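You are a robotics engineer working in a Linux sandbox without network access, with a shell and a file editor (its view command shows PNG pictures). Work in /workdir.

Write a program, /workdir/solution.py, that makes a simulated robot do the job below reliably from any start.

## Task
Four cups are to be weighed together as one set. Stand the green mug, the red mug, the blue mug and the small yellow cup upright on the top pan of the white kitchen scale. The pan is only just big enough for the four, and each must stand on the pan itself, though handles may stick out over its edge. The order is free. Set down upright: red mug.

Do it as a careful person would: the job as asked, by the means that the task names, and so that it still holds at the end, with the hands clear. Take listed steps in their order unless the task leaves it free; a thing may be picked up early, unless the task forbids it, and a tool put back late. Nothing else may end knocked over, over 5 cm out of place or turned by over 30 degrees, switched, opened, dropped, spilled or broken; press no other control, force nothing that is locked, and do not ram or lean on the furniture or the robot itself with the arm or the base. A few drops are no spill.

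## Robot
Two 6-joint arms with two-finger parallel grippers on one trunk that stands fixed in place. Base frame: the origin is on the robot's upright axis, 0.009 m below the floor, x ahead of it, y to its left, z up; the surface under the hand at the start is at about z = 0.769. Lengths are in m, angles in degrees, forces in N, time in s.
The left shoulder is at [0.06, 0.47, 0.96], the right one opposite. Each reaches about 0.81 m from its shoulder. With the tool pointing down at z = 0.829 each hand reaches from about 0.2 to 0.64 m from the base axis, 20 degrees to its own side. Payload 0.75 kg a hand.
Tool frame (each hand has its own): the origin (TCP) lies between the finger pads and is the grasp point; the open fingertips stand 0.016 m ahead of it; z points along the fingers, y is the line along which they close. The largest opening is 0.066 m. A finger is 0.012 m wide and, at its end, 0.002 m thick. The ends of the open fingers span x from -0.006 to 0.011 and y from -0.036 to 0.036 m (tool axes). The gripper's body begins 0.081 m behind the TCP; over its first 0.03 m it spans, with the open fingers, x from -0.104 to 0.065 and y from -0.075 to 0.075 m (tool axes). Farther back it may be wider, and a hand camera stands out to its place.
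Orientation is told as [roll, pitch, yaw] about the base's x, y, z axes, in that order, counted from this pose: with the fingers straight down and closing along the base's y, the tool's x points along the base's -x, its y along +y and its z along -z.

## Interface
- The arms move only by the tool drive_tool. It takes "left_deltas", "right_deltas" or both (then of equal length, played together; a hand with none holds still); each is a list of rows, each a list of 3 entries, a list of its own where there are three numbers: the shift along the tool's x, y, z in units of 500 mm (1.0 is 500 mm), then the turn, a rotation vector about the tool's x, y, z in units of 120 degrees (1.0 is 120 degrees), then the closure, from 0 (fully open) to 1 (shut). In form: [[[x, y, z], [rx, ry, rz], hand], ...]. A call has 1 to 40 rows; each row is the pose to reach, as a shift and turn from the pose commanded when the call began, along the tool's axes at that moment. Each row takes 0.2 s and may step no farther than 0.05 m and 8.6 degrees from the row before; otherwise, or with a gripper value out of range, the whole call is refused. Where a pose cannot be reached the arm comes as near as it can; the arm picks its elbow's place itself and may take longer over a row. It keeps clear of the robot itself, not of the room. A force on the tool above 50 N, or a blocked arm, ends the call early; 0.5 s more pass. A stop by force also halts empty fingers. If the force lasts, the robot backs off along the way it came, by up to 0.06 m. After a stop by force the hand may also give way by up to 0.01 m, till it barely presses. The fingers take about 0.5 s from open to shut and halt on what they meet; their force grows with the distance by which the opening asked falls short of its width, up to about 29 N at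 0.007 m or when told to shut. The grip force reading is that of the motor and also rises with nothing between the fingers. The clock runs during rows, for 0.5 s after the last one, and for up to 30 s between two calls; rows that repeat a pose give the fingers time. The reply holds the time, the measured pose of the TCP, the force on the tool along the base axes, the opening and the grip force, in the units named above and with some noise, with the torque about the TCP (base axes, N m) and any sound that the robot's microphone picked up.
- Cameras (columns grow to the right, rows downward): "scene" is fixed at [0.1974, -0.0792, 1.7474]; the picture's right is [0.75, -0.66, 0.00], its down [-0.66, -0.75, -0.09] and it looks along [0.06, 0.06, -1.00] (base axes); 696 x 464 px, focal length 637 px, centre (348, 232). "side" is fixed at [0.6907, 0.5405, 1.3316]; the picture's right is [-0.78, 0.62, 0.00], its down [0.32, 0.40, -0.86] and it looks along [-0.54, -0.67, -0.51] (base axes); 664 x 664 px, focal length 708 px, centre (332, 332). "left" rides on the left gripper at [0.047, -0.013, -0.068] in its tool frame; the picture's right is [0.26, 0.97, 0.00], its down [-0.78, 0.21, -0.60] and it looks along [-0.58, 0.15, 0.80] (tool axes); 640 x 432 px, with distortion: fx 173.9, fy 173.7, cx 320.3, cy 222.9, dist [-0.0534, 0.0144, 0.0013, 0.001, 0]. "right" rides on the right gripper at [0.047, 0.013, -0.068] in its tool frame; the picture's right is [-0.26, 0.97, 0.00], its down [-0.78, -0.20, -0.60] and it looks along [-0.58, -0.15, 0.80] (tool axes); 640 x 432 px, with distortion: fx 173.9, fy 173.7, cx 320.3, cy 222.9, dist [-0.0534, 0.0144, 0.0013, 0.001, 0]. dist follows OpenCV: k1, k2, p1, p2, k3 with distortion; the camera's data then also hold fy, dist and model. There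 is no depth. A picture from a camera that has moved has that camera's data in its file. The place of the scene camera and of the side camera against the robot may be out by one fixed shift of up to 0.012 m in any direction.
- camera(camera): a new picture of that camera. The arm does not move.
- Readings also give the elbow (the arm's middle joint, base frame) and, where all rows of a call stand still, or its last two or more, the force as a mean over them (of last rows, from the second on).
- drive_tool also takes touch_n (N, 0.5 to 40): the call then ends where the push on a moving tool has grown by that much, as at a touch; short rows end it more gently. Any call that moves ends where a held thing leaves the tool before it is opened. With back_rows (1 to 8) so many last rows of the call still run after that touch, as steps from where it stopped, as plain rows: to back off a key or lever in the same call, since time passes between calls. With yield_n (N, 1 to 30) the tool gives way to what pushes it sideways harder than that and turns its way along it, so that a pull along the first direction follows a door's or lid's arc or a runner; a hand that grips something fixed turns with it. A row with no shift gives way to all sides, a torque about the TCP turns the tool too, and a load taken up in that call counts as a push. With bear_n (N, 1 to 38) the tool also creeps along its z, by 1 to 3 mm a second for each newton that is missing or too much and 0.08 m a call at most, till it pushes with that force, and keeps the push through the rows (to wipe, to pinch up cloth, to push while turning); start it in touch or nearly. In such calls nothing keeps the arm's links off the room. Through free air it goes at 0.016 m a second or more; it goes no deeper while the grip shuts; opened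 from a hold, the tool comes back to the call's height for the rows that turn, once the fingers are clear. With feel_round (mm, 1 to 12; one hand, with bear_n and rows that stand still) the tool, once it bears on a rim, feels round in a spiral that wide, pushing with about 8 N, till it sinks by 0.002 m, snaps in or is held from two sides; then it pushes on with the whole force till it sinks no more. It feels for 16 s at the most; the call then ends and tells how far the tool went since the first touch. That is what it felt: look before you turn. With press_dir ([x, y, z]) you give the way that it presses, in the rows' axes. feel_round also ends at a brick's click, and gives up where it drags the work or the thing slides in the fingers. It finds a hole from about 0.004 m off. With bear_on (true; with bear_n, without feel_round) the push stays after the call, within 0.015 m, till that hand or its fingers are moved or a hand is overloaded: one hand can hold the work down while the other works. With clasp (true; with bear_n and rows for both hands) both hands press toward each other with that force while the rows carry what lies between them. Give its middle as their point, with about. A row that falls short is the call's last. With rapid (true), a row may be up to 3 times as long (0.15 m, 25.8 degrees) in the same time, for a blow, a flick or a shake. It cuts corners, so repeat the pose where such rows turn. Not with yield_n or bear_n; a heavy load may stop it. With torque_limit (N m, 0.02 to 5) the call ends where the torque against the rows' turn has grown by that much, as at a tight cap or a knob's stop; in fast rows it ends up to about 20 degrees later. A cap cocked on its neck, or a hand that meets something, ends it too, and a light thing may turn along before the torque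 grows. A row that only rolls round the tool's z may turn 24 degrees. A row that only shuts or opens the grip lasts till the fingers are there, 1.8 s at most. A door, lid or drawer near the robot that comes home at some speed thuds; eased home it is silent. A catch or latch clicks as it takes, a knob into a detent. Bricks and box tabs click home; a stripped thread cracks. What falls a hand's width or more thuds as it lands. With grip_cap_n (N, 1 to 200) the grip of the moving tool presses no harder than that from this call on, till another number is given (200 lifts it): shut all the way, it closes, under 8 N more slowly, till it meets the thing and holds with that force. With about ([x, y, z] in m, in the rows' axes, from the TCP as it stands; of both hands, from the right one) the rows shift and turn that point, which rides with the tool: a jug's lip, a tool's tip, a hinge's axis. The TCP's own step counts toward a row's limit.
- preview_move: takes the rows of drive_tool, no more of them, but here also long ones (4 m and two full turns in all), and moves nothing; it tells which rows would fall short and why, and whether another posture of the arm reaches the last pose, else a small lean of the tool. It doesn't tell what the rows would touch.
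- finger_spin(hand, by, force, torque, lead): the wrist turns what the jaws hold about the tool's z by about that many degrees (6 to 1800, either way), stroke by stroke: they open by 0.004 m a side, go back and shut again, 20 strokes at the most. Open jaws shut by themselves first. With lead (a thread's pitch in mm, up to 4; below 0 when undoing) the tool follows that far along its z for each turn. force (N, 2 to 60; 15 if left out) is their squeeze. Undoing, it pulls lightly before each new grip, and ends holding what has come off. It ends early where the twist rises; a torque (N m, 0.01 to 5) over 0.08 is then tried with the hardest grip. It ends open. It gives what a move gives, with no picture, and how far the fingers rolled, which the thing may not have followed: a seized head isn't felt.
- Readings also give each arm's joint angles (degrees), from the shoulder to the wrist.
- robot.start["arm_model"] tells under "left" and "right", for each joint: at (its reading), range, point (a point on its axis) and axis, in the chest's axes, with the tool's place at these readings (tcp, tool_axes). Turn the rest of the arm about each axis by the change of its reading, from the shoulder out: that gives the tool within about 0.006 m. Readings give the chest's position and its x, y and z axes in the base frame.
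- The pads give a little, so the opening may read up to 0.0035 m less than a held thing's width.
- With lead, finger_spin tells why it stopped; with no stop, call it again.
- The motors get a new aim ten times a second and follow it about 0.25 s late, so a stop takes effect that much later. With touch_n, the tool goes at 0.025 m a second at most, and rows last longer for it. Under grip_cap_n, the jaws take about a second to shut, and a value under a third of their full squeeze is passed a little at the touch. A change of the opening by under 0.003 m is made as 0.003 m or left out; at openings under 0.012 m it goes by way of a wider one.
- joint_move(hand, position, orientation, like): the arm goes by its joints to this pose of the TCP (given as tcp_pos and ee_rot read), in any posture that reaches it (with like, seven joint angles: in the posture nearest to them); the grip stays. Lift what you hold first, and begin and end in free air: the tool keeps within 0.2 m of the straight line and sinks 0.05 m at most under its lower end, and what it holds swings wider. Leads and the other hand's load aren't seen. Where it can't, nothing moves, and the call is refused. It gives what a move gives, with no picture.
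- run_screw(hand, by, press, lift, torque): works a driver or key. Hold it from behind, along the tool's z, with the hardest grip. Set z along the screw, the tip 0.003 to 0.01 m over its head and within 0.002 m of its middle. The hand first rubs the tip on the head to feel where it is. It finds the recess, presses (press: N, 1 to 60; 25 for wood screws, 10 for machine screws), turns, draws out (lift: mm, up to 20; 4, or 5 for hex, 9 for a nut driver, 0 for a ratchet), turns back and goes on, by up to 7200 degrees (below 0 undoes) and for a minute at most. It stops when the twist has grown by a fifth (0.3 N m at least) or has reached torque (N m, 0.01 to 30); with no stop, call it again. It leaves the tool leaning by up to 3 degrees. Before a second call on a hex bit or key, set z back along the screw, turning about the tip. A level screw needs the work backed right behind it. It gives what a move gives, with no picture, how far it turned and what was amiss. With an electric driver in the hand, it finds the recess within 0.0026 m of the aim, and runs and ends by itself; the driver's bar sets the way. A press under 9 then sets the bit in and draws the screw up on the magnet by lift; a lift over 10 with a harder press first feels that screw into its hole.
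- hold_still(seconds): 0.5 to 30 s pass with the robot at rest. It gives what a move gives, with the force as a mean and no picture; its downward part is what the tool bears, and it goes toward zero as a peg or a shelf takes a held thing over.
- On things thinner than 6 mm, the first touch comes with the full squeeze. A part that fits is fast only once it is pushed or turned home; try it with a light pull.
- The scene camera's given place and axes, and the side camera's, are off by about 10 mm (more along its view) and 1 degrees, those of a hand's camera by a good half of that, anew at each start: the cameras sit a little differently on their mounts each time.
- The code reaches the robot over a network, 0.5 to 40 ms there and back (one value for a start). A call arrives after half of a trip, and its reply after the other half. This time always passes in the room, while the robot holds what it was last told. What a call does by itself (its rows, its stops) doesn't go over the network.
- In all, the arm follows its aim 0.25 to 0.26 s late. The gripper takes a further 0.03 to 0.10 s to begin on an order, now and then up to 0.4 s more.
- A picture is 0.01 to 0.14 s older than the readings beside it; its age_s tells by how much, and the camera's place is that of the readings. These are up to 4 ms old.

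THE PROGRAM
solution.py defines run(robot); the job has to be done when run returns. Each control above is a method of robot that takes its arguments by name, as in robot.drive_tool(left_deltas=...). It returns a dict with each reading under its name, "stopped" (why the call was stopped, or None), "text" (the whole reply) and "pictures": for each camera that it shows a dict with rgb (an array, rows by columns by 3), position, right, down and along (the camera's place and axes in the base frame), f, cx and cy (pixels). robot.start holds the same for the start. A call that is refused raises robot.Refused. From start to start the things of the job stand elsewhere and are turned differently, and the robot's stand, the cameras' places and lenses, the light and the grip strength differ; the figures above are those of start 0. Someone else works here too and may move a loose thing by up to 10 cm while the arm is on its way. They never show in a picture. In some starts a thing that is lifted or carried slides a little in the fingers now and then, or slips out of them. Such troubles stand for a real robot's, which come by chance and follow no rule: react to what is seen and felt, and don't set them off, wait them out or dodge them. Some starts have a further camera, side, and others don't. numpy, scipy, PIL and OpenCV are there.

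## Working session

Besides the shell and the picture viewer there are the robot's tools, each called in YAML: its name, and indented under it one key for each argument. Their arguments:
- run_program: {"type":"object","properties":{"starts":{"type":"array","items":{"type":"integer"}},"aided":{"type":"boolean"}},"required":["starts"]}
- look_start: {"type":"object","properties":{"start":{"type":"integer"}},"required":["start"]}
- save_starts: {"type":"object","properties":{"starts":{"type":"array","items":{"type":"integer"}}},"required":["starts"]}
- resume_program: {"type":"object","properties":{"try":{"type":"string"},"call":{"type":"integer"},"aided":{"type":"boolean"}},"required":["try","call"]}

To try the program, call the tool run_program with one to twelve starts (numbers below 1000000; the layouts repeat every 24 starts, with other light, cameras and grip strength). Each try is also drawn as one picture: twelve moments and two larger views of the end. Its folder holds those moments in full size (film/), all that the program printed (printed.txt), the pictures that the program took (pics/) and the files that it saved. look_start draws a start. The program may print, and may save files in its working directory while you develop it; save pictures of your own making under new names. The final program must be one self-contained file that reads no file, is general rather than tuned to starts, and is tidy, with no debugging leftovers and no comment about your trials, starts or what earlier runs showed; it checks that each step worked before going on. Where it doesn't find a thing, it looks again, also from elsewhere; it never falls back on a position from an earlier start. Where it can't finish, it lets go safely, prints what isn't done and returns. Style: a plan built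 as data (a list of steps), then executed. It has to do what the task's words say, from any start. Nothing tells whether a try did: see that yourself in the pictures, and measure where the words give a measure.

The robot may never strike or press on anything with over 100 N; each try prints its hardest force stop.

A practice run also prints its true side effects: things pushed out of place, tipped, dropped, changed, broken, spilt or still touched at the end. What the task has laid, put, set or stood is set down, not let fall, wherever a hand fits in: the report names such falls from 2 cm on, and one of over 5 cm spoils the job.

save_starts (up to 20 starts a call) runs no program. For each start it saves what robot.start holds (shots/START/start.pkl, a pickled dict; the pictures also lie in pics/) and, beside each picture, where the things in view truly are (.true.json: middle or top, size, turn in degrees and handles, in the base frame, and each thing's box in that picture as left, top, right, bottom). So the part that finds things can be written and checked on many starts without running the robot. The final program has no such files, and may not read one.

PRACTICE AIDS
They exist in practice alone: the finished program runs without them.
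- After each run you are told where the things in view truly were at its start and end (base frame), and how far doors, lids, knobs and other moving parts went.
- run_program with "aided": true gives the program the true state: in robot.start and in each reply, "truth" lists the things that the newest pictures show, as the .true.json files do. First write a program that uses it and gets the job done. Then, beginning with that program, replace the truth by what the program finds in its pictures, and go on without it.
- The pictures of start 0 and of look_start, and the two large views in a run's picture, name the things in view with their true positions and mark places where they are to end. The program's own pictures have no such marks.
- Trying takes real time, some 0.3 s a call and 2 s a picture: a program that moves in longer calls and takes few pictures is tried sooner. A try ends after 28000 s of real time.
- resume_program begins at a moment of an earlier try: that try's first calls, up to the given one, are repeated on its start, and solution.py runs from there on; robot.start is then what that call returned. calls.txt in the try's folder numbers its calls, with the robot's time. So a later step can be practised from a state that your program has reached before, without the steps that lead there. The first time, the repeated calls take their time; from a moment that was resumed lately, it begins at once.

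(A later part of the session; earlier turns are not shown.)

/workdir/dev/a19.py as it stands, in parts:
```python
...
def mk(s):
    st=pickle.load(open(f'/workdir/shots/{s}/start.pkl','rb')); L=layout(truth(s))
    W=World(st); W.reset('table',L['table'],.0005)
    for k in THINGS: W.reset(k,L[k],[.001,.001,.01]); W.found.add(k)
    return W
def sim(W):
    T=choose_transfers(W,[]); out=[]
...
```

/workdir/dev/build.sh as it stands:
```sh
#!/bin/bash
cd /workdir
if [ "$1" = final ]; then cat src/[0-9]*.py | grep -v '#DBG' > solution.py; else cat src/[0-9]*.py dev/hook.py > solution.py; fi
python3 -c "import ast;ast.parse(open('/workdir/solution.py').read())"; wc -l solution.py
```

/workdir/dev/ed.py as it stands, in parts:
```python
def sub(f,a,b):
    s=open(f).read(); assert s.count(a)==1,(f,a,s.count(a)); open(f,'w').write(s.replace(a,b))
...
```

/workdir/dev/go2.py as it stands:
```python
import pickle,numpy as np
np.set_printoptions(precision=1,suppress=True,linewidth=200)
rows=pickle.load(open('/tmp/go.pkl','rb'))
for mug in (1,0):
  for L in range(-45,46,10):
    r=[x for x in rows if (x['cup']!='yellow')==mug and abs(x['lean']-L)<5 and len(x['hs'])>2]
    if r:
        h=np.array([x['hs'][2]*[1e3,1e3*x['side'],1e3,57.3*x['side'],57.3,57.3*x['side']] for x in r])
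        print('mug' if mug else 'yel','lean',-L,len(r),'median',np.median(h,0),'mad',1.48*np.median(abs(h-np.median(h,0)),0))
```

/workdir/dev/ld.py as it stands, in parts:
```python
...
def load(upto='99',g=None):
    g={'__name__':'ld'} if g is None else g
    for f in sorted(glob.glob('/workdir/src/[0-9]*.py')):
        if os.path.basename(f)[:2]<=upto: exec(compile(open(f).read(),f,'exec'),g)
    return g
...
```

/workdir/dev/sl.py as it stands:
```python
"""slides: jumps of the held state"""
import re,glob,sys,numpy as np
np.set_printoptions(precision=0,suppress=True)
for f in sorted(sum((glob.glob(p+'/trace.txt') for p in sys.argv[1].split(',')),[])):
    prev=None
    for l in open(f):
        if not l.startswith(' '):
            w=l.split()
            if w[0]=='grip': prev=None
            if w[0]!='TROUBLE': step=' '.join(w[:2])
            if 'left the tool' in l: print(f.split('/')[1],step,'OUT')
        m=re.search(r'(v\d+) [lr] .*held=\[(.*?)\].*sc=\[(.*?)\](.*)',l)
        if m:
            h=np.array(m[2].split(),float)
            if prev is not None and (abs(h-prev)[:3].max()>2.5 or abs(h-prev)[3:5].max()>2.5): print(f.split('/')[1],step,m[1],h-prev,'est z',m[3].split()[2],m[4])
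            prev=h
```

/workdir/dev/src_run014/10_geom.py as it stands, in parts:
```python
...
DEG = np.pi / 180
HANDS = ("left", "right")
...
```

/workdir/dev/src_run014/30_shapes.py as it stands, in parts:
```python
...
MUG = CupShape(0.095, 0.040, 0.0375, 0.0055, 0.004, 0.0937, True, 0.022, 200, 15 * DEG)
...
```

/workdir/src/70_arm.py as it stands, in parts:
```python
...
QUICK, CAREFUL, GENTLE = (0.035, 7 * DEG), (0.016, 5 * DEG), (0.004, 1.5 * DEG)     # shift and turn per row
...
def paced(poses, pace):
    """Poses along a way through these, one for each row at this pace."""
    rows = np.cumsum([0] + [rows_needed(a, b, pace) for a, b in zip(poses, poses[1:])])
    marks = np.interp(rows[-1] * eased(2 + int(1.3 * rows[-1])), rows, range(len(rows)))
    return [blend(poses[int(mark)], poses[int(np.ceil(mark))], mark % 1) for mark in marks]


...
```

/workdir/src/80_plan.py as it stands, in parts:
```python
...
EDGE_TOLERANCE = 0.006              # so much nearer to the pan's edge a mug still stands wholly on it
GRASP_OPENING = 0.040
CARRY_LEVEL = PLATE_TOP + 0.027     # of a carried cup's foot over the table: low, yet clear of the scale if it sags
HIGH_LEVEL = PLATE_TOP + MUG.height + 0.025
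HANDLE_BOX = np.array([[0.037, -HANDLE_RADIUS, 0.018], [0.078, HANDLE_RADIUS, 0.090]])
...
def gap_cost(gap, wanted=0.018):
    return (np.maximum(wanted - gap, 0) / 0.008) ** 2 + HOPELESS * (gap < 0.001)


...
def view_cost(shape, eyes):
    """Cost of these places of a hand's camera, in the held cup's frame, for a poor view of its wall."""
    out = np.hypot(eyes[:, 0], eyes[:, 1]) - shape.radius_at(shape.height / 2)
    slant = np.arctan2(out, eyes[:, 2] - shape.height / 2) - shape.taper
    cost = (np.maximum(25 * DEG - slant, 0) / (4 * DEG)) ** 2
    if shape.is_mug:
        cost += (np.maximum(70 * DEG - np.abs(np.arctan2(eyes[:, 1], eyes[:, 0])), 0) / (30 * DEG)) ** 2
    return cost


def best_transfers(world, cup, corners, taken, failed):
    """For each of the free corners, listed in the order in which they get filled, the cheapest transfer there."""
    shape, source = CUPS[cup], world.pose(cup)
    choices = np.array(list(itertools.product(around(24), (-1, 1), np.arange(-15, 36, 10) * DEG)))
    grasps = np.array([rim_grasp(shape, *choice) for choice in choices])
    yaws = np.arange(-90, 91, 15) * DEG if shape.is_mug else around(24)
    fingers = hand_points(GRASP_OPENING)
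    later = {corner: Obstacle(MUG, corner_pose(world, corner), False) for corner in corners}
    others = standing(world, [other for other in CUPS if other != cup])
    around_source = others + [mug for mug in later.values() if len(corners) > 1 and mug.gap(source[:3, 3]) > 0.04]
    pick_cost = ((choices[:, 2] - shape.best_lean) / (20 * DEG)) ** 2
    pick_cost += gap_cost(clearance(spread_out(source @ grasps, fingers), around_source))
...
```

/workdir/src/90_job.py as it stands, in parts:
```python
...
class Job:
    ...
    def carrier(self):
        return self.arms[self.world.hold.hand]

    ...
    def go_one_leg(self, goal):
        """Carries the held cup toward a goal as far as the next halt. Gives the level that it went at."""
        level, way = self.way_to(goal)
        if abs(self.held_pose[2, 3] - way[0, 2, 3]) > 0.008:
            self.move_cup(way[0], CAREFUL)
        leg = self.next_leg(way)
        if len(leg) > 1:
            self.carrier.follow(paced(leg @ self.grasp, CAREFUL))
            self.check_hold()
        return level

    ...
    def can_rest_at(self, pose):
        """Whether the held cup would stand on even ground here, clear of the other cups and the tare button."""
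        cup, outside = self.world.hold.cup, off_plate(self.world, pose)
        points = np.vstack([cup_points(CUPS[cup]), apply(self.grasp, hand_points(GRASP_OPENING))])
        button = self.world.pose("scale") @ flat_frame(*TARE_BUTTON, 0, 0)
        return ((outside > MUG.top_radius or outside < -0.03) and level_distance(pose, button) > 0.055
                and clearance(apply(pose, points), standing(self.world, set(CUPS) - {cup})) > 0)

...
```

```bash
cd /workdir && export OMP_NUM_THREADS=1 && python3 dev/sm.py 'runs/016*'; python3 dev/sl.py 'runs/016*'; python3 dev/go.py 'runs/016*' | grep -v "^yel\|^mug"; python3 dev/go2.py; python3 dev/rl.py 'runs/016*' | cut -c1-130
```

```text
016_start58 61 looks (-42,41,0|0)w (47,-41,0|0)r (-42,-41,0|0)m (41,42,0|0)m op [9.2, 6.2, 6.2, 4.3] cost ['1.7', '0.8', '0.7', '0.4', '0.0']
016_start63 123 looks (-42,40,0|0)w (-41,-43,0|0)r (42,-42,0|0)m (40,42,0|0)m op [4.2, 4.9, 3.8, 5.3, 6.8, 3.8, 5.7, 4.2, 5.3] cost ['0.2', '0.1', '2.1', '1.8', '1.9', '1.1', '2.0', '0.0', '0.2']
016_start65 77 looks (43,41,0|0)w (-40,-40,0|0)r (43,-42,0|0)m (-41,43,0|0)m op [4.0, 5.1, 3.6, 4.0, 5.5] cost ['0.1', '0.0', '0.0', '0.1', '0.1', '0.7']
016_start70 65 looks (43,40,0|0)w (-41,-41,0|0)r (41,-42,0|0)m (-41,40,0|0)m op [4.3, 4.9, 5.3, 4.8] cost ['0.0', '0.2', '0.2', '0.5', '1.0']
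016_start71 59 looks (-41,41,0|0)w (-43,-42,0|0)r (42,-41,0|0)m (41,41,0|0)m op [5.3, 5.3, 2.2, 4.3] cost ['0.2', '0.4', '2.3', '0.3']
016_start72 60 looks (-40,41,0|0)w (-43,-41,0|0)r (40,-42,0|0)m (45,42,0|0)m op [5.4, 6.6, 5.3, 4.0] cost ['0.1', '0.6', '0.1', '0.0']
016_start73 61 looks (-40,42,0|0)w (-38,-40,0|0)r (44,-41,0|0)m (44,42,0|0)m op [5.5, 4.8, 3.7, 5.1] cost ['0.0', '0.0', '0.0', '0.0', '0.7']
016_start74 69 looks (42,41,0|0)w (-42,-40,0|0)r (40,-40,0|0)m (-41,41,0|0)m op [6.8, 4.4, 6.5, 4.4] cost ['0.4', '2.2', '2.3', '0.3', '0.0']
016_start75 60 looks (-42,42,0|0)w (-43,-41,0|0)r (43,-41,0|0)m (42,42,0|0)m op [3.8, 6.5, 4.6, 3.8] cost ['0.2', '1.0', '0.1', '3.3']
016_start76 64 looks (-42,42,0|0)w (-42,-42,0|0)r (41,-41,0|0)m (41,42,0|0)m op [5.6, 4.4, 4.4, 3.6] cost ['0.1', '0.8', '0.1', '1.1']
016_start82 86 looks (-43,42,0|0)w (42,-42,0|0)r (-43,-39,0|0)m (42,44,0|0)m op [9.2, 4.8, 4.4, 4.8, 6.1, 3.7] cost ['1.5', '0.5', '0.2', '0.2', '0.5', '0.5', '0.0']
016_start87 66 looks (-42,41,0|0)w (43,-38,0|0)r (-41,-40,0|0)m (40,41,0|0)m op [5.3, 7.7, 4.2, 5.5] cost ['0.3', '1.5', '0.0', '0.0', '0.9']
016_start58 carry green v24 [-0. -0.  0. -1. -3.  0.] est z 26.3  true=[17.4 59.1 24. ] 3
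016_start63 lift green v7 [ 3. -1. 27.  4. -5. -5.] est z -5.  true=[-183.3  185.   -17. ] 8
016_start63 lift green v18 [-0.  0.  0.  2. -4.  0.] est z 24.9  true=[-191.1  181.7   17. ] 5
016_start63 lift red v34 [ -4.  -0.   3.   2. -22.   4.] est z 30.4  true=[-145.9 -250.2   10. ] 21
016_start63 lift red v46 [ 3.  2. 17. -0.  0.  5.] est z 7.  true=[-127.8 -258.7    3. ] 3
016_start63 lift red v57 [ -2.  -1.   1.  -4. -10.  -2.] est z 23.8  true=[-125.1 -252.4   14. ] 10
016_start63 carry red v59 [ -2.  -1.   1.  -3. -14.  -3.] est z 26.  true=[ -56.5 -176.6   16. ] 14
016_start63 lift red v70 [ -3.  -1.   3.  -3. -18.  -5.] est z 26.  true=[ -46.3 -159.5    1. ] 19
016_start63 lift red v84 [ -2.   0.   3.  -2. -10.  -0.] est z 25.  true=[ -74.2 -166.4    9. ] 11
016_start65 lift green v23 [ 3. -0. 11. -2.  4.  2.] est z 12.5  true=[-155.4  194.4    4. ] 5
016_start65 lift blue v54 [-0.  0.  1. -0. -4.  1.] est z 23.8  true=[-155.4  -86.    18. ] 4
016_start70 lift green OUT
016_start75 carry blue v38 [-0. -0.  1.  0. -3.  0.] est z 24.4  true=[-67.1 -57.6  20. ] 3
016_start76 set_down green v28 [ 0.  0.  0.  1. -4. -0.] est z 2.8  true=[38.  42.6 -4. ] 4
016_start82 carry green OUT
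016_start82 lift red v48 [ 3. -1. 19. -7. -7.  3.] est z 1.2  true=[-131.  -230.7  -14. ] 10
016_start82 carry red v62 [-0. -0.  1. -2. -5.  0.] est z 24.6  true=[ -96.3 -173.4   15. ] 6
016_start87 lift blue v23 [-1.  0.  1. -2. -5.  0.] est z 20.2  true=[-153.4  -85.9   13. ] 5
016_start58 v006 blue r -35 1.0 177 [9.2 9.2 9.2] [ 3.1 -0.6  3.3]
016_start63 v032 red r -35 -1.0 -51 [9.1 9.1 3.8] [ -0.3 -22.7   2.8]
016_start63 v045 red r -35 1.0 -165 [8.  5.3 5.3] [-0.1 -1.9  2.6]
016_start63 v056 red r -35 1.0 173 [9.1 6.8 4.9] [ -2.8 -24.3  -0.6]
016_start63 v069 red r -35 1.0 -136 [8.7 3.8 3.8] [  0.5 -19.8  -1.6]
016_start63 v083 red r -35 1.0 -121 [8.7 5.7 5.3] [  0.3 -10.7   0.9]
016_start72 v022 green l -25 -1.0 163 [6.6 6.6 6.4] [-2.2  0.  -0.4]
016_start74 v007 red r -25 1.0 120 [6.8 6.8 6.7] [ 2.5 -0.6  1.5]
016_start74 v041 blue r -25 1.0 -161 [6.5 6.5 6.3] [ 1.8 -0.6  1.2]
016_start75 v021 green l -25 -1.0 -177 [6.5 6.5 6.5] [-0.9 -1.8 -2.9]
016_start82 v006 blue r -35 1.0 162 [9.2 9.2 8.2] [ 2.7 -2.6  1.1]
016_start82 v047 red r -25 1.0 -120 [6.1 4.8 4.8] [-4.4 -7.4  3.2]
016_start87 v022 blue r -35 1.0 -156 [9.  7.7 7.7] [-0.6 -4.8  0.4]
mug lean 35 8 median [-1.4  1.4  1.5  0.1 -3.3  2.2] mad [1.4 1.6 1.3 1.5 4.5 1.4]
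mug lean 25 8 median [-0.2  1.4  0.1  1.3 -0.4  1.1] mad [0.4 0.8 0.3 1.  0.5 1. ]
mug lean 15 27 median [ 0.   0.9  0.3  0.2 -0.1  0.1] mad [0.3 0.6 0.4 0.9 0.4 1.5]
yel lean 25 9 median [-0.   1.5 -0.1  2.3  0.1  1.3] mad [0.1 0.8 0.3 0.9 0.7 2.4]
yel lean 15 1 median [ 0.1  0.2  0.3  1.1  0.8 -0.1] mad [0. 0. 0. 0. 0. 0.]
yel lean 5 2 median [-0.2  2.   0.2  0.6  1.2 -0.8] mad [0.2 0.2 0.3 0.4 0.5 2.6]
016_start58/v059.pkl open [0. 0.] rise [0. 0.] tilt 1 0 dyaw 0.0 op 0.0041 lean 24
016_start63/v103.pkl open [0. 0.] rise [0. 0.] tilt 0 0 dyaw 0.0 op 0.0042 lean 23
016_start65/v044.pkl open [0. 0.] rise [0. 0.] tilt 1 0 dyaw -1.0 op 0.0036 lean 25
016_start70/v013.pkl open [0. 0.] rise [0. 0.] tilt 0 0 dyaw 0.0 op 0.0043 lean 25
016_start71/v044.pkl open [0. 0.] rise [0. 0.] tilt 0 0 dyaw 0.0 op 0.0022 lean 6
016_start72/v058.pkl open [-0.4 -0.8] rise [0. 0.] tilt 0 0 dyaw 0.0 op 0.004 lean 24
016_start73/v046.pkl open [-1.4  0.3] rise [0. 0.] tilt 1 0 dyaw 0.0 op 0.0037 lean 24
016_start74/v035.pkl open [0. 0.] rise [0. 0.] tilt 0 0 dyaw 0.0 op 0.0044 lean 23
016_start75/v058.pkl open [-0.4  0.9] rise [0. 0.] tilt 1 0 dyaw 0.0 op 0.0023 lean 8
016_start76/v062.pkl open [ 1.4 -0.4] rise [0. 0.] tilt 1 0 dyaw 0.0 op 0.0036 lean 14
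016_start82/v084.pkl open [0. 0.] rise [0. 0.] tilt 0 0 dyaw 0.0 op 0.0037 lean 22
016_start87/v050.pkl open [0. 0.] rise [0. 0.] tilt 0 0 dyaw 0.0 op 0.0042 lean 23
[-0.  -0.2] [0.6 0.5] [2.3 1.4]
```

```bash
cd /workdir && python3 - <<'E'
import glob,pickle
last=None
for f in sorted(glob.glob('runs/016_start63/v*.pkl')):
    for t in pickle.load(open(f,'rb'))['truth'] or []:
        if t['name']=='kitchen scale pan' and (t['top'],t['yaw'])!=last: last=(t['top'],t['yaw']); print(f,last)
E
awk '/ v57 /,/ v74 /' runs/016_start63/trace.txt | cut -c1-215
```

```text
runs/016_start63/v001.pkl ([0.507, 0.043, 0.788], -4.0)
runs/016_start63/v070.pkl ([0.507, 0.044, 0.788], -4.0)
runs/016_start63/v084.pkl ([0.506, 0.046, 0.788], -6.0)
  v57 r [b45:1.0 g91:0.8 m59:0.9 r97:0.7 s95:1.0] miss= dT=[-0.1 -0.3 -0.2] held=[ -2.5   1.4   2.2  -0.  -10.2   2.7] tilt=9.9 sc=[-116.3 -249.6   23.8] true=[-125.1 -252.4   14. ] 10
carry red 1 right 1.9
  v58 s [b164:1.0 g115:1.0 m461:0.7 r162:0.6 s201:1.0 y90:1.0] miss= held=[ -2.5   1.4   2.2  -0.1 -10.2   2.7] tilt=9.8 sc=[-116.5 -250.    24.1] true=[-125.1 -252.4   14. ] 10
  mv r n8 dq=[ -7.6  11.3 -22.1  29.6   0.9 -54.5] miss=[0.06, -0.15, 0.1, 0.15, 0.11, 0.15] [-1.1 -0.1  0.5] op=0.0049 t=234.4
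  v59 r [b71:0.9 m103:0.6 r91:1.0 s73:1.0 y18:1.0] miss= dT=[-2.4 -0.3 -1.2] held=[ -4.8   0.    3.4  -2.8 -24.2  -0.5] tilt=13.5 sc=[ -47.1 -170.7   26. ] true=[ -56.5 -176.6   16. ] 14
TROUBLE the red cup does not reach its place as it sits in the fingers
put_aside
  v60 r [b71:0.9 m105:0.6 r91:1.0 s73:1.0 y18:1.0] miss= dT=[-0.1  0.1  0.1] held=[ -4.8   0.    3.4  -2.8 -24.2  -0.6] tilt=13.5 sc=[ -47.1 -170.6   26.1] true=[ -56.5 -176.6   16. ] 14
  mv r n17 dq=[ -2.7  12.2 -16.1   9.7  15.4 -10.1] miss=[-0.01, -0.3, 0.41, -0.21, -0.27, 0.41] [-0.1 -0.9  0.8] op=0.0049 t=241.0
  v61 r [b59:0.4 m92:0.6 r91:0.9 s88:1.0] miss= dT=[-0.5 -0.4 -0.5] held=[ -4.8   0.2   3.3  -2.8 -24.2  -0.6] tilt=0.2 sc=[ -47.4 -171.9  -11.2] true=[ -47.8 -172.   -13. ] 1
  mv r n5 dq=[ 0.   0.7  0.5 -0.1 -1.2  0.2] miss=[-0.11, -0.24, -0.04, 0.14, 0.15, -0.19] [ 0.6 -0.4  2.3] op=0.0049 t=243.2
  v62 r [b56:0.5 m82:0.5 r90:1.0 s87:1.0] miss= dT=[0.1 0.1 0.5] held=[ -4.9   0.3   3.1  -2.6 -24.2  -0.7] tilt=0.4 sc=[ -46.7 -172.   -17. ] true=[ -46.8 -171.9  -19. ] 1
release red 1 right 1.9
  v63 r [b55:0.5 m90:0.7 r126:0.9 s65:1.0] miss= dT=[-0.   0.3 -0.6]
  mv r n11 dq=[ 0.4 -5.7 -9.5  0.9 15.1 -1.7] miss=[-0.17, 0.07, -0.11, 0.43, 0.16, -0.31] [ 0.  -0.3 -0.3] op=0.0209 t=248.7
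  v64 r [b53:1.0 m168:0.8 r102:0.9 s115:1.0 y58:0.9] miss= dT=[-0.2 -0.4  0.4]
clear_hands
  mv r n25 dq=[-81.1 -46.4  29.9   7.6  27.5 -27.1] miss=[0.16, 0.14, -0.22, -0.2, 0.08, -0.02] [ 0.6 -0.3  0.5] op=0.0209 t=254.9
survey
  v65 s [b164:1.0 g115:1.0 m399:0.6 r159:1.0 s201:1.0 y90:1.0] miss=
approach red 1 right 1.1
  mv r n25 dq=[ 68.3  32.4  -1.2  34.3 -52.1 -64.5] miss=[-0.18, -0.09, 0.01, 0.2, 0.01, -0.12] [ 1.  -0.7  0.9] op=0.0209 t=265.2
  v66 r [b147:1.0 g40:1.0 m194:0.4 r111:0.9 s130:1.0 y21:1.0] miss= dT=[0.2 0.6 0.4]
  mv r n6 dq=[ 0.   3.9  3.9  5.  -6.  -6.5] miss=[-0.03, -0.11, 0.12, -0.16, -0.01, -0.26] [-0.1 -0.8  0.1] op=0.0399 t=269.1
  v67 r [b74:1.0 g44:1.0 m170:0.2 r116:0.9 s100:1.0] miss= dT=[ 0.2 -0.2 -0.7]
grip red 1 right 1.1
  mv r n6 dq=[ 0.   5.8  2.4  7.6 -6.  -9.1] miss=[-0.01, -0.06, 0.22, 0.15, -0.24, -0.12] [-0.1 -0.6 -0.4] op=0.0399 t=271.6
  v68 r [b27:1.0 g52:0.4 m87:0.2 r99:0.8 s75:1.0] miss=g dT=[ 0.1 -0.   0.4]
  v69 r [b32:1.0 m34:0.9 r75:0.9] miss= dT=[-0.6 -0.1 -0. ] held=[-0.5  1.1 -0.2  3.4 -1.   3.5] tilt=1.2 sc=[ -48.4 -174.3  -17.2] true=[ -49.  -174.3  -19. ] 2
lift red 1 right 1.1
  mv r n6 dq=[ 0.1 -4.4 -3.4 -8.5  6.3 10.5] miss=[-0.03, 0.16, 0.1, -0.3, 0.11, 0.06] [-0.7 -1.2 -2.3] op=0.0038 t=278.2
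  v70 r [b84:1.0 m72:0.6 r74:1.0 s26:1.0] miss= dT=[0.2 0.1 0.2] held=[ -3.8  -0.3   2.4   0.3 -19.4  -1.6] tilt=18.2 sc=[ -45.2 -144.7   26. ] true=[ -46.3 -159.5    1. ] 19
carry red 1 right 1.1
  v71 s [b164:1.0 g115:1.0 m391:0.5 r143:0.9 s183:1.0 y90:1.0] miss= held=[ -3.8  -0.3   2.4   0.3 -19.5  -1.6] tilt=18.2 sc=[ -45.  -145.3   26. ] true=[ -46.5 -159.7    1. ] 19
TROUBLE the red cup does not reach its place as it sits in the fingers
put_aside
  v72 r [b84:1.0 m71:0.6 r74:1.0 s26:1.0] miss= dT=[ 0. -0. -0.] held=[ -3.7  -0.3   2.3   0.3 -19.5  -1.6] tilt=18.2 sc=[ -45.  -145.3   26. ] true=[ -46.5 -159.7    1. ] 19
  mv r n2 dq=[  7.4   5.7 -15.9 -27.   15.9  28.5] miss=[-0.04, -0.26, 0.28, -0.01, -0.1, -0.42] [-0.3 -0.9  0.8] op=0.0038 t=284.4
  v73 r [b69:1.0 m70:0.6 r74:1.0] miss= dT=[-0.8 -0.3 -0.7] held=[ -3.8   0.    2.1   0.3 -19.6  -1.5] tilt=0.2 sc=[ -54.  -151.4   27.6] true=[ -54.6 -151.8   26. ] 1
  mv r n12 dq=[ 1.  -4.8  8.   0.  -3.3  0.9] miss=[-0.07, 0.02, 0.03, 0.03, 0.14, -0.45] [-0.1 -0.7 -0.4] op=0.0038 t=288.0
  v74 r [b33:1.0 m69:0.6 r74:0.8] miss= dT=[ 0.2 -0.3  0.1] held=[ -3.7  -0.2   2.4   0.5 -19.6  -1.7] tilt=0.2 sc=[ -77.8 -168.9   26.6] true=[ -78.5 -168.5   26. ] 0
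```

```bash
cd /workdir && export OMP_NUM_THREADS=1 && python3 - <<'E'
import sys; sys.path.insert(0,'dev')
from ed import *
f='src/90_job.py'
sub(f,'''paced(leg @ self.grasp, CAREFUL)''','''paced([self.carrier.pose, *(leg @ self.grasp)], CAREFUL)''')
sub(f,'''(outside > MUG.top_radius or''','''(outside > MUG.top_radius + 0.02 or''')
f='src/80_plan.py'
sub(f,'''(-1, 1), np.arange(-15, 36, 10) * DEG)))''','''(-1, 1), LEANS)))''')
sub(f,'''GRASP_OPENING = 0.040
''','''GRASP_OPENING = 0.040
LEANS = np.array([-15, -5, 5, 10, 15, 20, 25, 30, 35]) * DEG     # of the hand, about the line along which it closes
''')
sub(f,'''    if shape.is_mug:
        pick_cost += gap_cost(''','''    if shape.is_mug:    # heavy enough to swivel between pads that lean far
        pick_cost += (np.maximum(choices[:, 2] - shape.best_lean, 0) / (6 * DEG)) ** 2
        pick_cost += gap_cost(''')
sub('dev/a19.py','''    return W
''','''    if len(sys.argv)>3:
        for h in HANDS: W[h+' mount'][2]=float(sys.argv[3])
    return W
''')
E
(python3 dev/a19.py 0 12 > /tmp/a.txt & python3 dev/a19.py 12 24 > /tmp/b.txt; wait; cat /tmp/a.txt /tmp/b.txt)
python3 - <<'E'
import glob,pickle,numpy as np
M=[]
for d in glob.glob('/workdir/runs/01[2-6]*'):
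    w=pickle.loads(pickle.load(open(sorted(glob.glob(d+'/v*.pkl'))[-1],'rb'))['world']); s=w['state']; M+=[s[38:41],s[50:53]]
print(np.round(1e3*np.percentile(M,[0,5,25,50,75,95,100],axis=0)).T)
E
```

```text
0 r1R c0.1 l15 y0 r17/15 w0.29 | y0L c0.0 l20 y330 r19/15 w0.21 | b3R c0.1 l15 y0 r23/19 w0.12 | g2L c0.8 l15 y-30 r19/19 w0.20 9
1 g0R c0.0 l15 y0 r20/20 w0.26 | r1R c0.0 l15 y0 r13/30 w0.29 | y2R c0.0 l20 y255 r17/28 w0.13 | b3R c0.8 l15 y30 r18/29 w0.12 9
2 r1R c0.2 l15 y0 r20/17 w0.28 | y0L c2.6 l10 y315 r29/16 w0.20 | b3R c0.1 l15 y15 r26/20 w0.14 | g2L c0.0 l15 y0 r32/14 w0.19 9
3 r1R c0.3 l15 y0 r10/21 w0.29 | g0L c0.3 l15 y0 r22/23 w0.25 | b3R c0.1 l15 y0 r20/21 w0.12 | y2L c1.5 l20 y255 r13/16 w0.12 9
4 r1R c0.1 l15 y0 r27/15 w0.33 | g0L c0.8 l15 y-15 r13/17 w0.28 | b3R c0.0 l15 y0 r22/24 w0.12 | y2L c1.1 l15 y165 r15/24 w0.12 9
5 r1R c0.1 l15 y0 r14/24 w0.27 | g0R c0.0 l15 y0 r15/32 w0.25 | b3R c0.4 l15 y30 r27/39 w0.12 | y2R c2.0 l20 y285 r13/16 w0.12 9
6 r1R c0.1 l15 y0 r14/26 w0.29 | g0R c0.1 l15 y0 r13/16 w0.25 | b3R c0.1 l15 y0 r16/32 w0.13 | y2L c0.0 l20 y240 r22/18 w0.14 9
7 y0L c0.0 l25 y315 r15/22 w0.20 | r1L c0.0 l15 y0 r23/26 w0.29 | g2L c0.5 l15 y0 r14/35 w0.24 | b3L c0.2 l15 y15 r22/38 w0.12 10
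8 g0L c0.2 l15 y0 r13/23 w0.26 | r1R c1.0 l15 y-15 r14/12 w0.29 | y2R c0.0 l25 y210 r16/17 w0.14 | b3L c0.2 l15 y15 r24/22 w0.12 9
9 r1R c0.0 l15 y0 r14/29 w0.29 | g0R c0.0 l15 y0 r23/22 w0.25 | b3R c0.1 l15 y15 r14/35 w0.13 | y2R c0.0 l20 y195 r33/17 w0.12 10
10 y1R c0.2 l30 y15 r16/12 w0.29 | g0L c0.3 l15 y15 r16/14 w0.25 | r3R c0.7 l15 y30 r36/15 w0.26 | b2L c1.3 l15 y30 r11/14 w0.21 9
11 y1R c0.4 l30 y60 r13/12 w0.25 | b0L c0.4 l15 y15 r11/17 w0.26 | r3R c0.4 l15 y30 r20/15 w0.23 | g2L c0.8 l15 y-30 r16/28 w0.20 9
12 g0L c0.2 l15 y0 r31/20 w0.28 | r1R c0.2 l15 y0 r13/18 w0.29 | y2L c0.0 l20 y225 r32/17 w0.12 | b3L c0.3 l15 y15 r24/21 w0.12 9
13 y0L c0.0 l20 y330 r14/17 w0.18 | r1R c1.2 l20 y0 r12/13 w0.29 | g2L c0.2 l15 y-15 r17/16 w0.20 | b3L c0.5 l15 y15 r19/13 w0.12 8
14 r1R c0.1 l15 y0 r35/15 w0.29 | g0L c0.2 l15 y15 r15/13 w0.26 | b3R c0.0 l15 y0 r21/27 w0.12 | y2R c0.9 l10 y180 r26/21 w0.11 9
15 g0L c0.2 l15 y0 r39/14 w0.26 | y1R c0.6 l30 y60 r9/13 w0.22 | b2L c1.1 l15 y30 r23/16 w0.17 | r3R c0.8 l15 y30 r18/15 w0.23 8
16 b1R c0.2 l15 y0 r20/15 w0.20 | g0L c0.3 l15 y15 r17/24 w0.25 | r3R c0.4 l15 y-15 r13/14 w0.32 | y2L c1.5 l20 y255 r13/16 w0.12 9
17 r1R c0.1 l15 y0 r12/25 w0.29 | g0R c0.2 l15 y0 r10/15 w0.25 | b3R c0.1 l15 y0 r18/28 w0.12 | y2L c0.0 l20 y225 r23/22 w0.13 8
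18 g0L c0.8 l15 y-15 r18/18 w0.24 | r1R c0.2 l15 y-15 r13/18 w0.29 | y2R c0.4 l10 y210 r23/15 w0.11 | b3L c0.2 l15 y15 r18/16 w0.12 8
19 r1R c0.0 l15 y0 r20/27 w0.29 | g0R c0.0 l15 y0 r29/22 w0.26 | b3R c0.1 l15 y15 r13/35 w0.12 | y2R c0.0 l20 y255 r18/30 w0.13 10
20 g0L c0.4 l15 y-30 r18/15 w0.27 | r1R c0.3 l15 y0 r13/12 w0.29 | y2L c0.1 l25 y270 r32/22 w0.15 | b3L c0.2 l15 y15 r20/24 w0.12 9
21 b1L c1.0 l15 y15 r17/14 w0.23 | g0L c0.0 l15 y0 r15/23 w0.25 | r3L c0.2 l15 y0 r14/20 w0.23 | y2L c0.1 l25 y165 r19/20 w0.12 9
22 y0R c0.0 l20 y345 r18/14 w0.20 | r1R c0.0 l15 y0 r16/28 w0.29 | g2R c0.0 l15 y0 r16/33 w0.19 | b3R c0.7 l15 y30 r19/31 w0.14 10
23 y0L c2.0 l20 y315 r10/24 w0.20 | r1R c0.2 l15 y-15 r13/13 w0.27 | g2L c0.1 l15 y0 r13/25 w0.20 | b3L c0.2 l15 y15 r22/27 w0.12 10
[[ -8.  -5.  -3.   0.   3.   6.  12.]
 [ -4.  -3.  -1.   3.   4.   8.   9.]
 [-21. -15.  -7.  -2.   4.  10.  14.]]
```

```bash
cd /workdir && export OMP_NUM_THREADS=1 && (python3 dev/a19.py 0 12 0.014 > /tmp/a.txt & python3 dev/a19.py 12 24 0.014 > /tmp/b.txt; wait; cat /tmp/a.txt /tmp/b.txt | sed 's/ y-\?[0-9]* r[^ ]* w[0-9.]*//g'); dev/build.sh
```

```text
0 r1R c0.4 l15 | y0L c0.0 l20 | b3R c0.5 l15 | g2L c1.3 l15 10
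1 g0R c0.2 l15 | r1R c0.2 l15 | y2R c0.0 l20 | b3R c0.8 l15 10
2 r1R c0.6 l15 | y0L c3.2 l10 | b3R c0.5 l15 | g2L c0.7 l15 10
3 r1R c0.7 l15 | g0L c0.9 l15 | b3R c0.5 l15 | y2L c3.0 l10 10
4 r1R c0.5 l15 | g0L c1.5 l15 | b3R c0.4 l15 | y2L c1.1 l15 9
5 r1R c0.5 l15 | g0R c0.5 l15 | b3R c0.9 l15 | y2R c2.0 l20 9
6 r1R c0.4 l15 | g0R c0.5 l15 | b3R c0.5 l15 | y2L c0.0 l20 9
7 y0L c0.1 l20 | r1L c0.7 l15 | g2L c1.1 l15 | b3L c0.9 l15 10
8 g0L c0.9 l15 | b1R c1.0 l20 | y2L c0.0 l20 | r3R c1.1 l15 10
9 r1R c0.4 l15 | g0R c0.4 l15 | b3R c0.5 l15 | y2R c0.0 l20 10
10 y1R c0.2 l30 | g0L c1.0 l15 | r3R c1.0 l15 | b2L c2.0 l15 8
11 y1R c0.4 l30 | b0L c1.0 l15 | r3R c0.9 l15 | g2L c1.3 l15 8
12 g0L c1.2 l20 | r1R c0.6 l15 | y2L c0.0 l20 | b3R c1.1 l15 10
13 y0L c0.0 l20 | r1R c1.2 l20 | g2L c0.8 l15 | b3R c1.0 l15 10
14 r1R c0.6 l15 | g0L c0.8 l15 | b3R c0.5 l15 | y2L c0.9 l15 10
15 g0L c0.8 l15 | y1R c0.6 l30 | b2L c1.8 l15 | r3R c1.1 l15 9
16 b1R c0.5 l15 | g0L c0.9 l15 | r3R c0.8 l15 | y2R c1.7 l15 9
17 r1R c0.5 l15 | g0R c0.7 l15 | b3R c0.5 l15 | y2L c0.0 l20 9
18 g0L c1.6 l15 | r1R c0.7 l15 | y2R c0.5 l15 | b3L c0.9 l15 9
19 r1R c0.4 l15 | g0R c0.4 l15 | b3R c0.5 l15 | y2R c0.0 l20 10
20 g0L c0.9 l20 | r1R c0.6 l15 | y2L c0.1 l25 | b3L c0.8 l15 9
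21 b1L c1.6 l15 | g0L c0.7 l15 | r3L c0.9 l15 | y2L c0.1 l15 9
22 y0R c0.0 l20 | r1R c0.8 l20 | g2R c0.8 l20 | b3R c1.4 l15 9
23 y0L c3.2 l10 | r1R c0.6 l15 | g2L c0.7 l15 | b3L c0.9 l15 9
1845 solution.py
```

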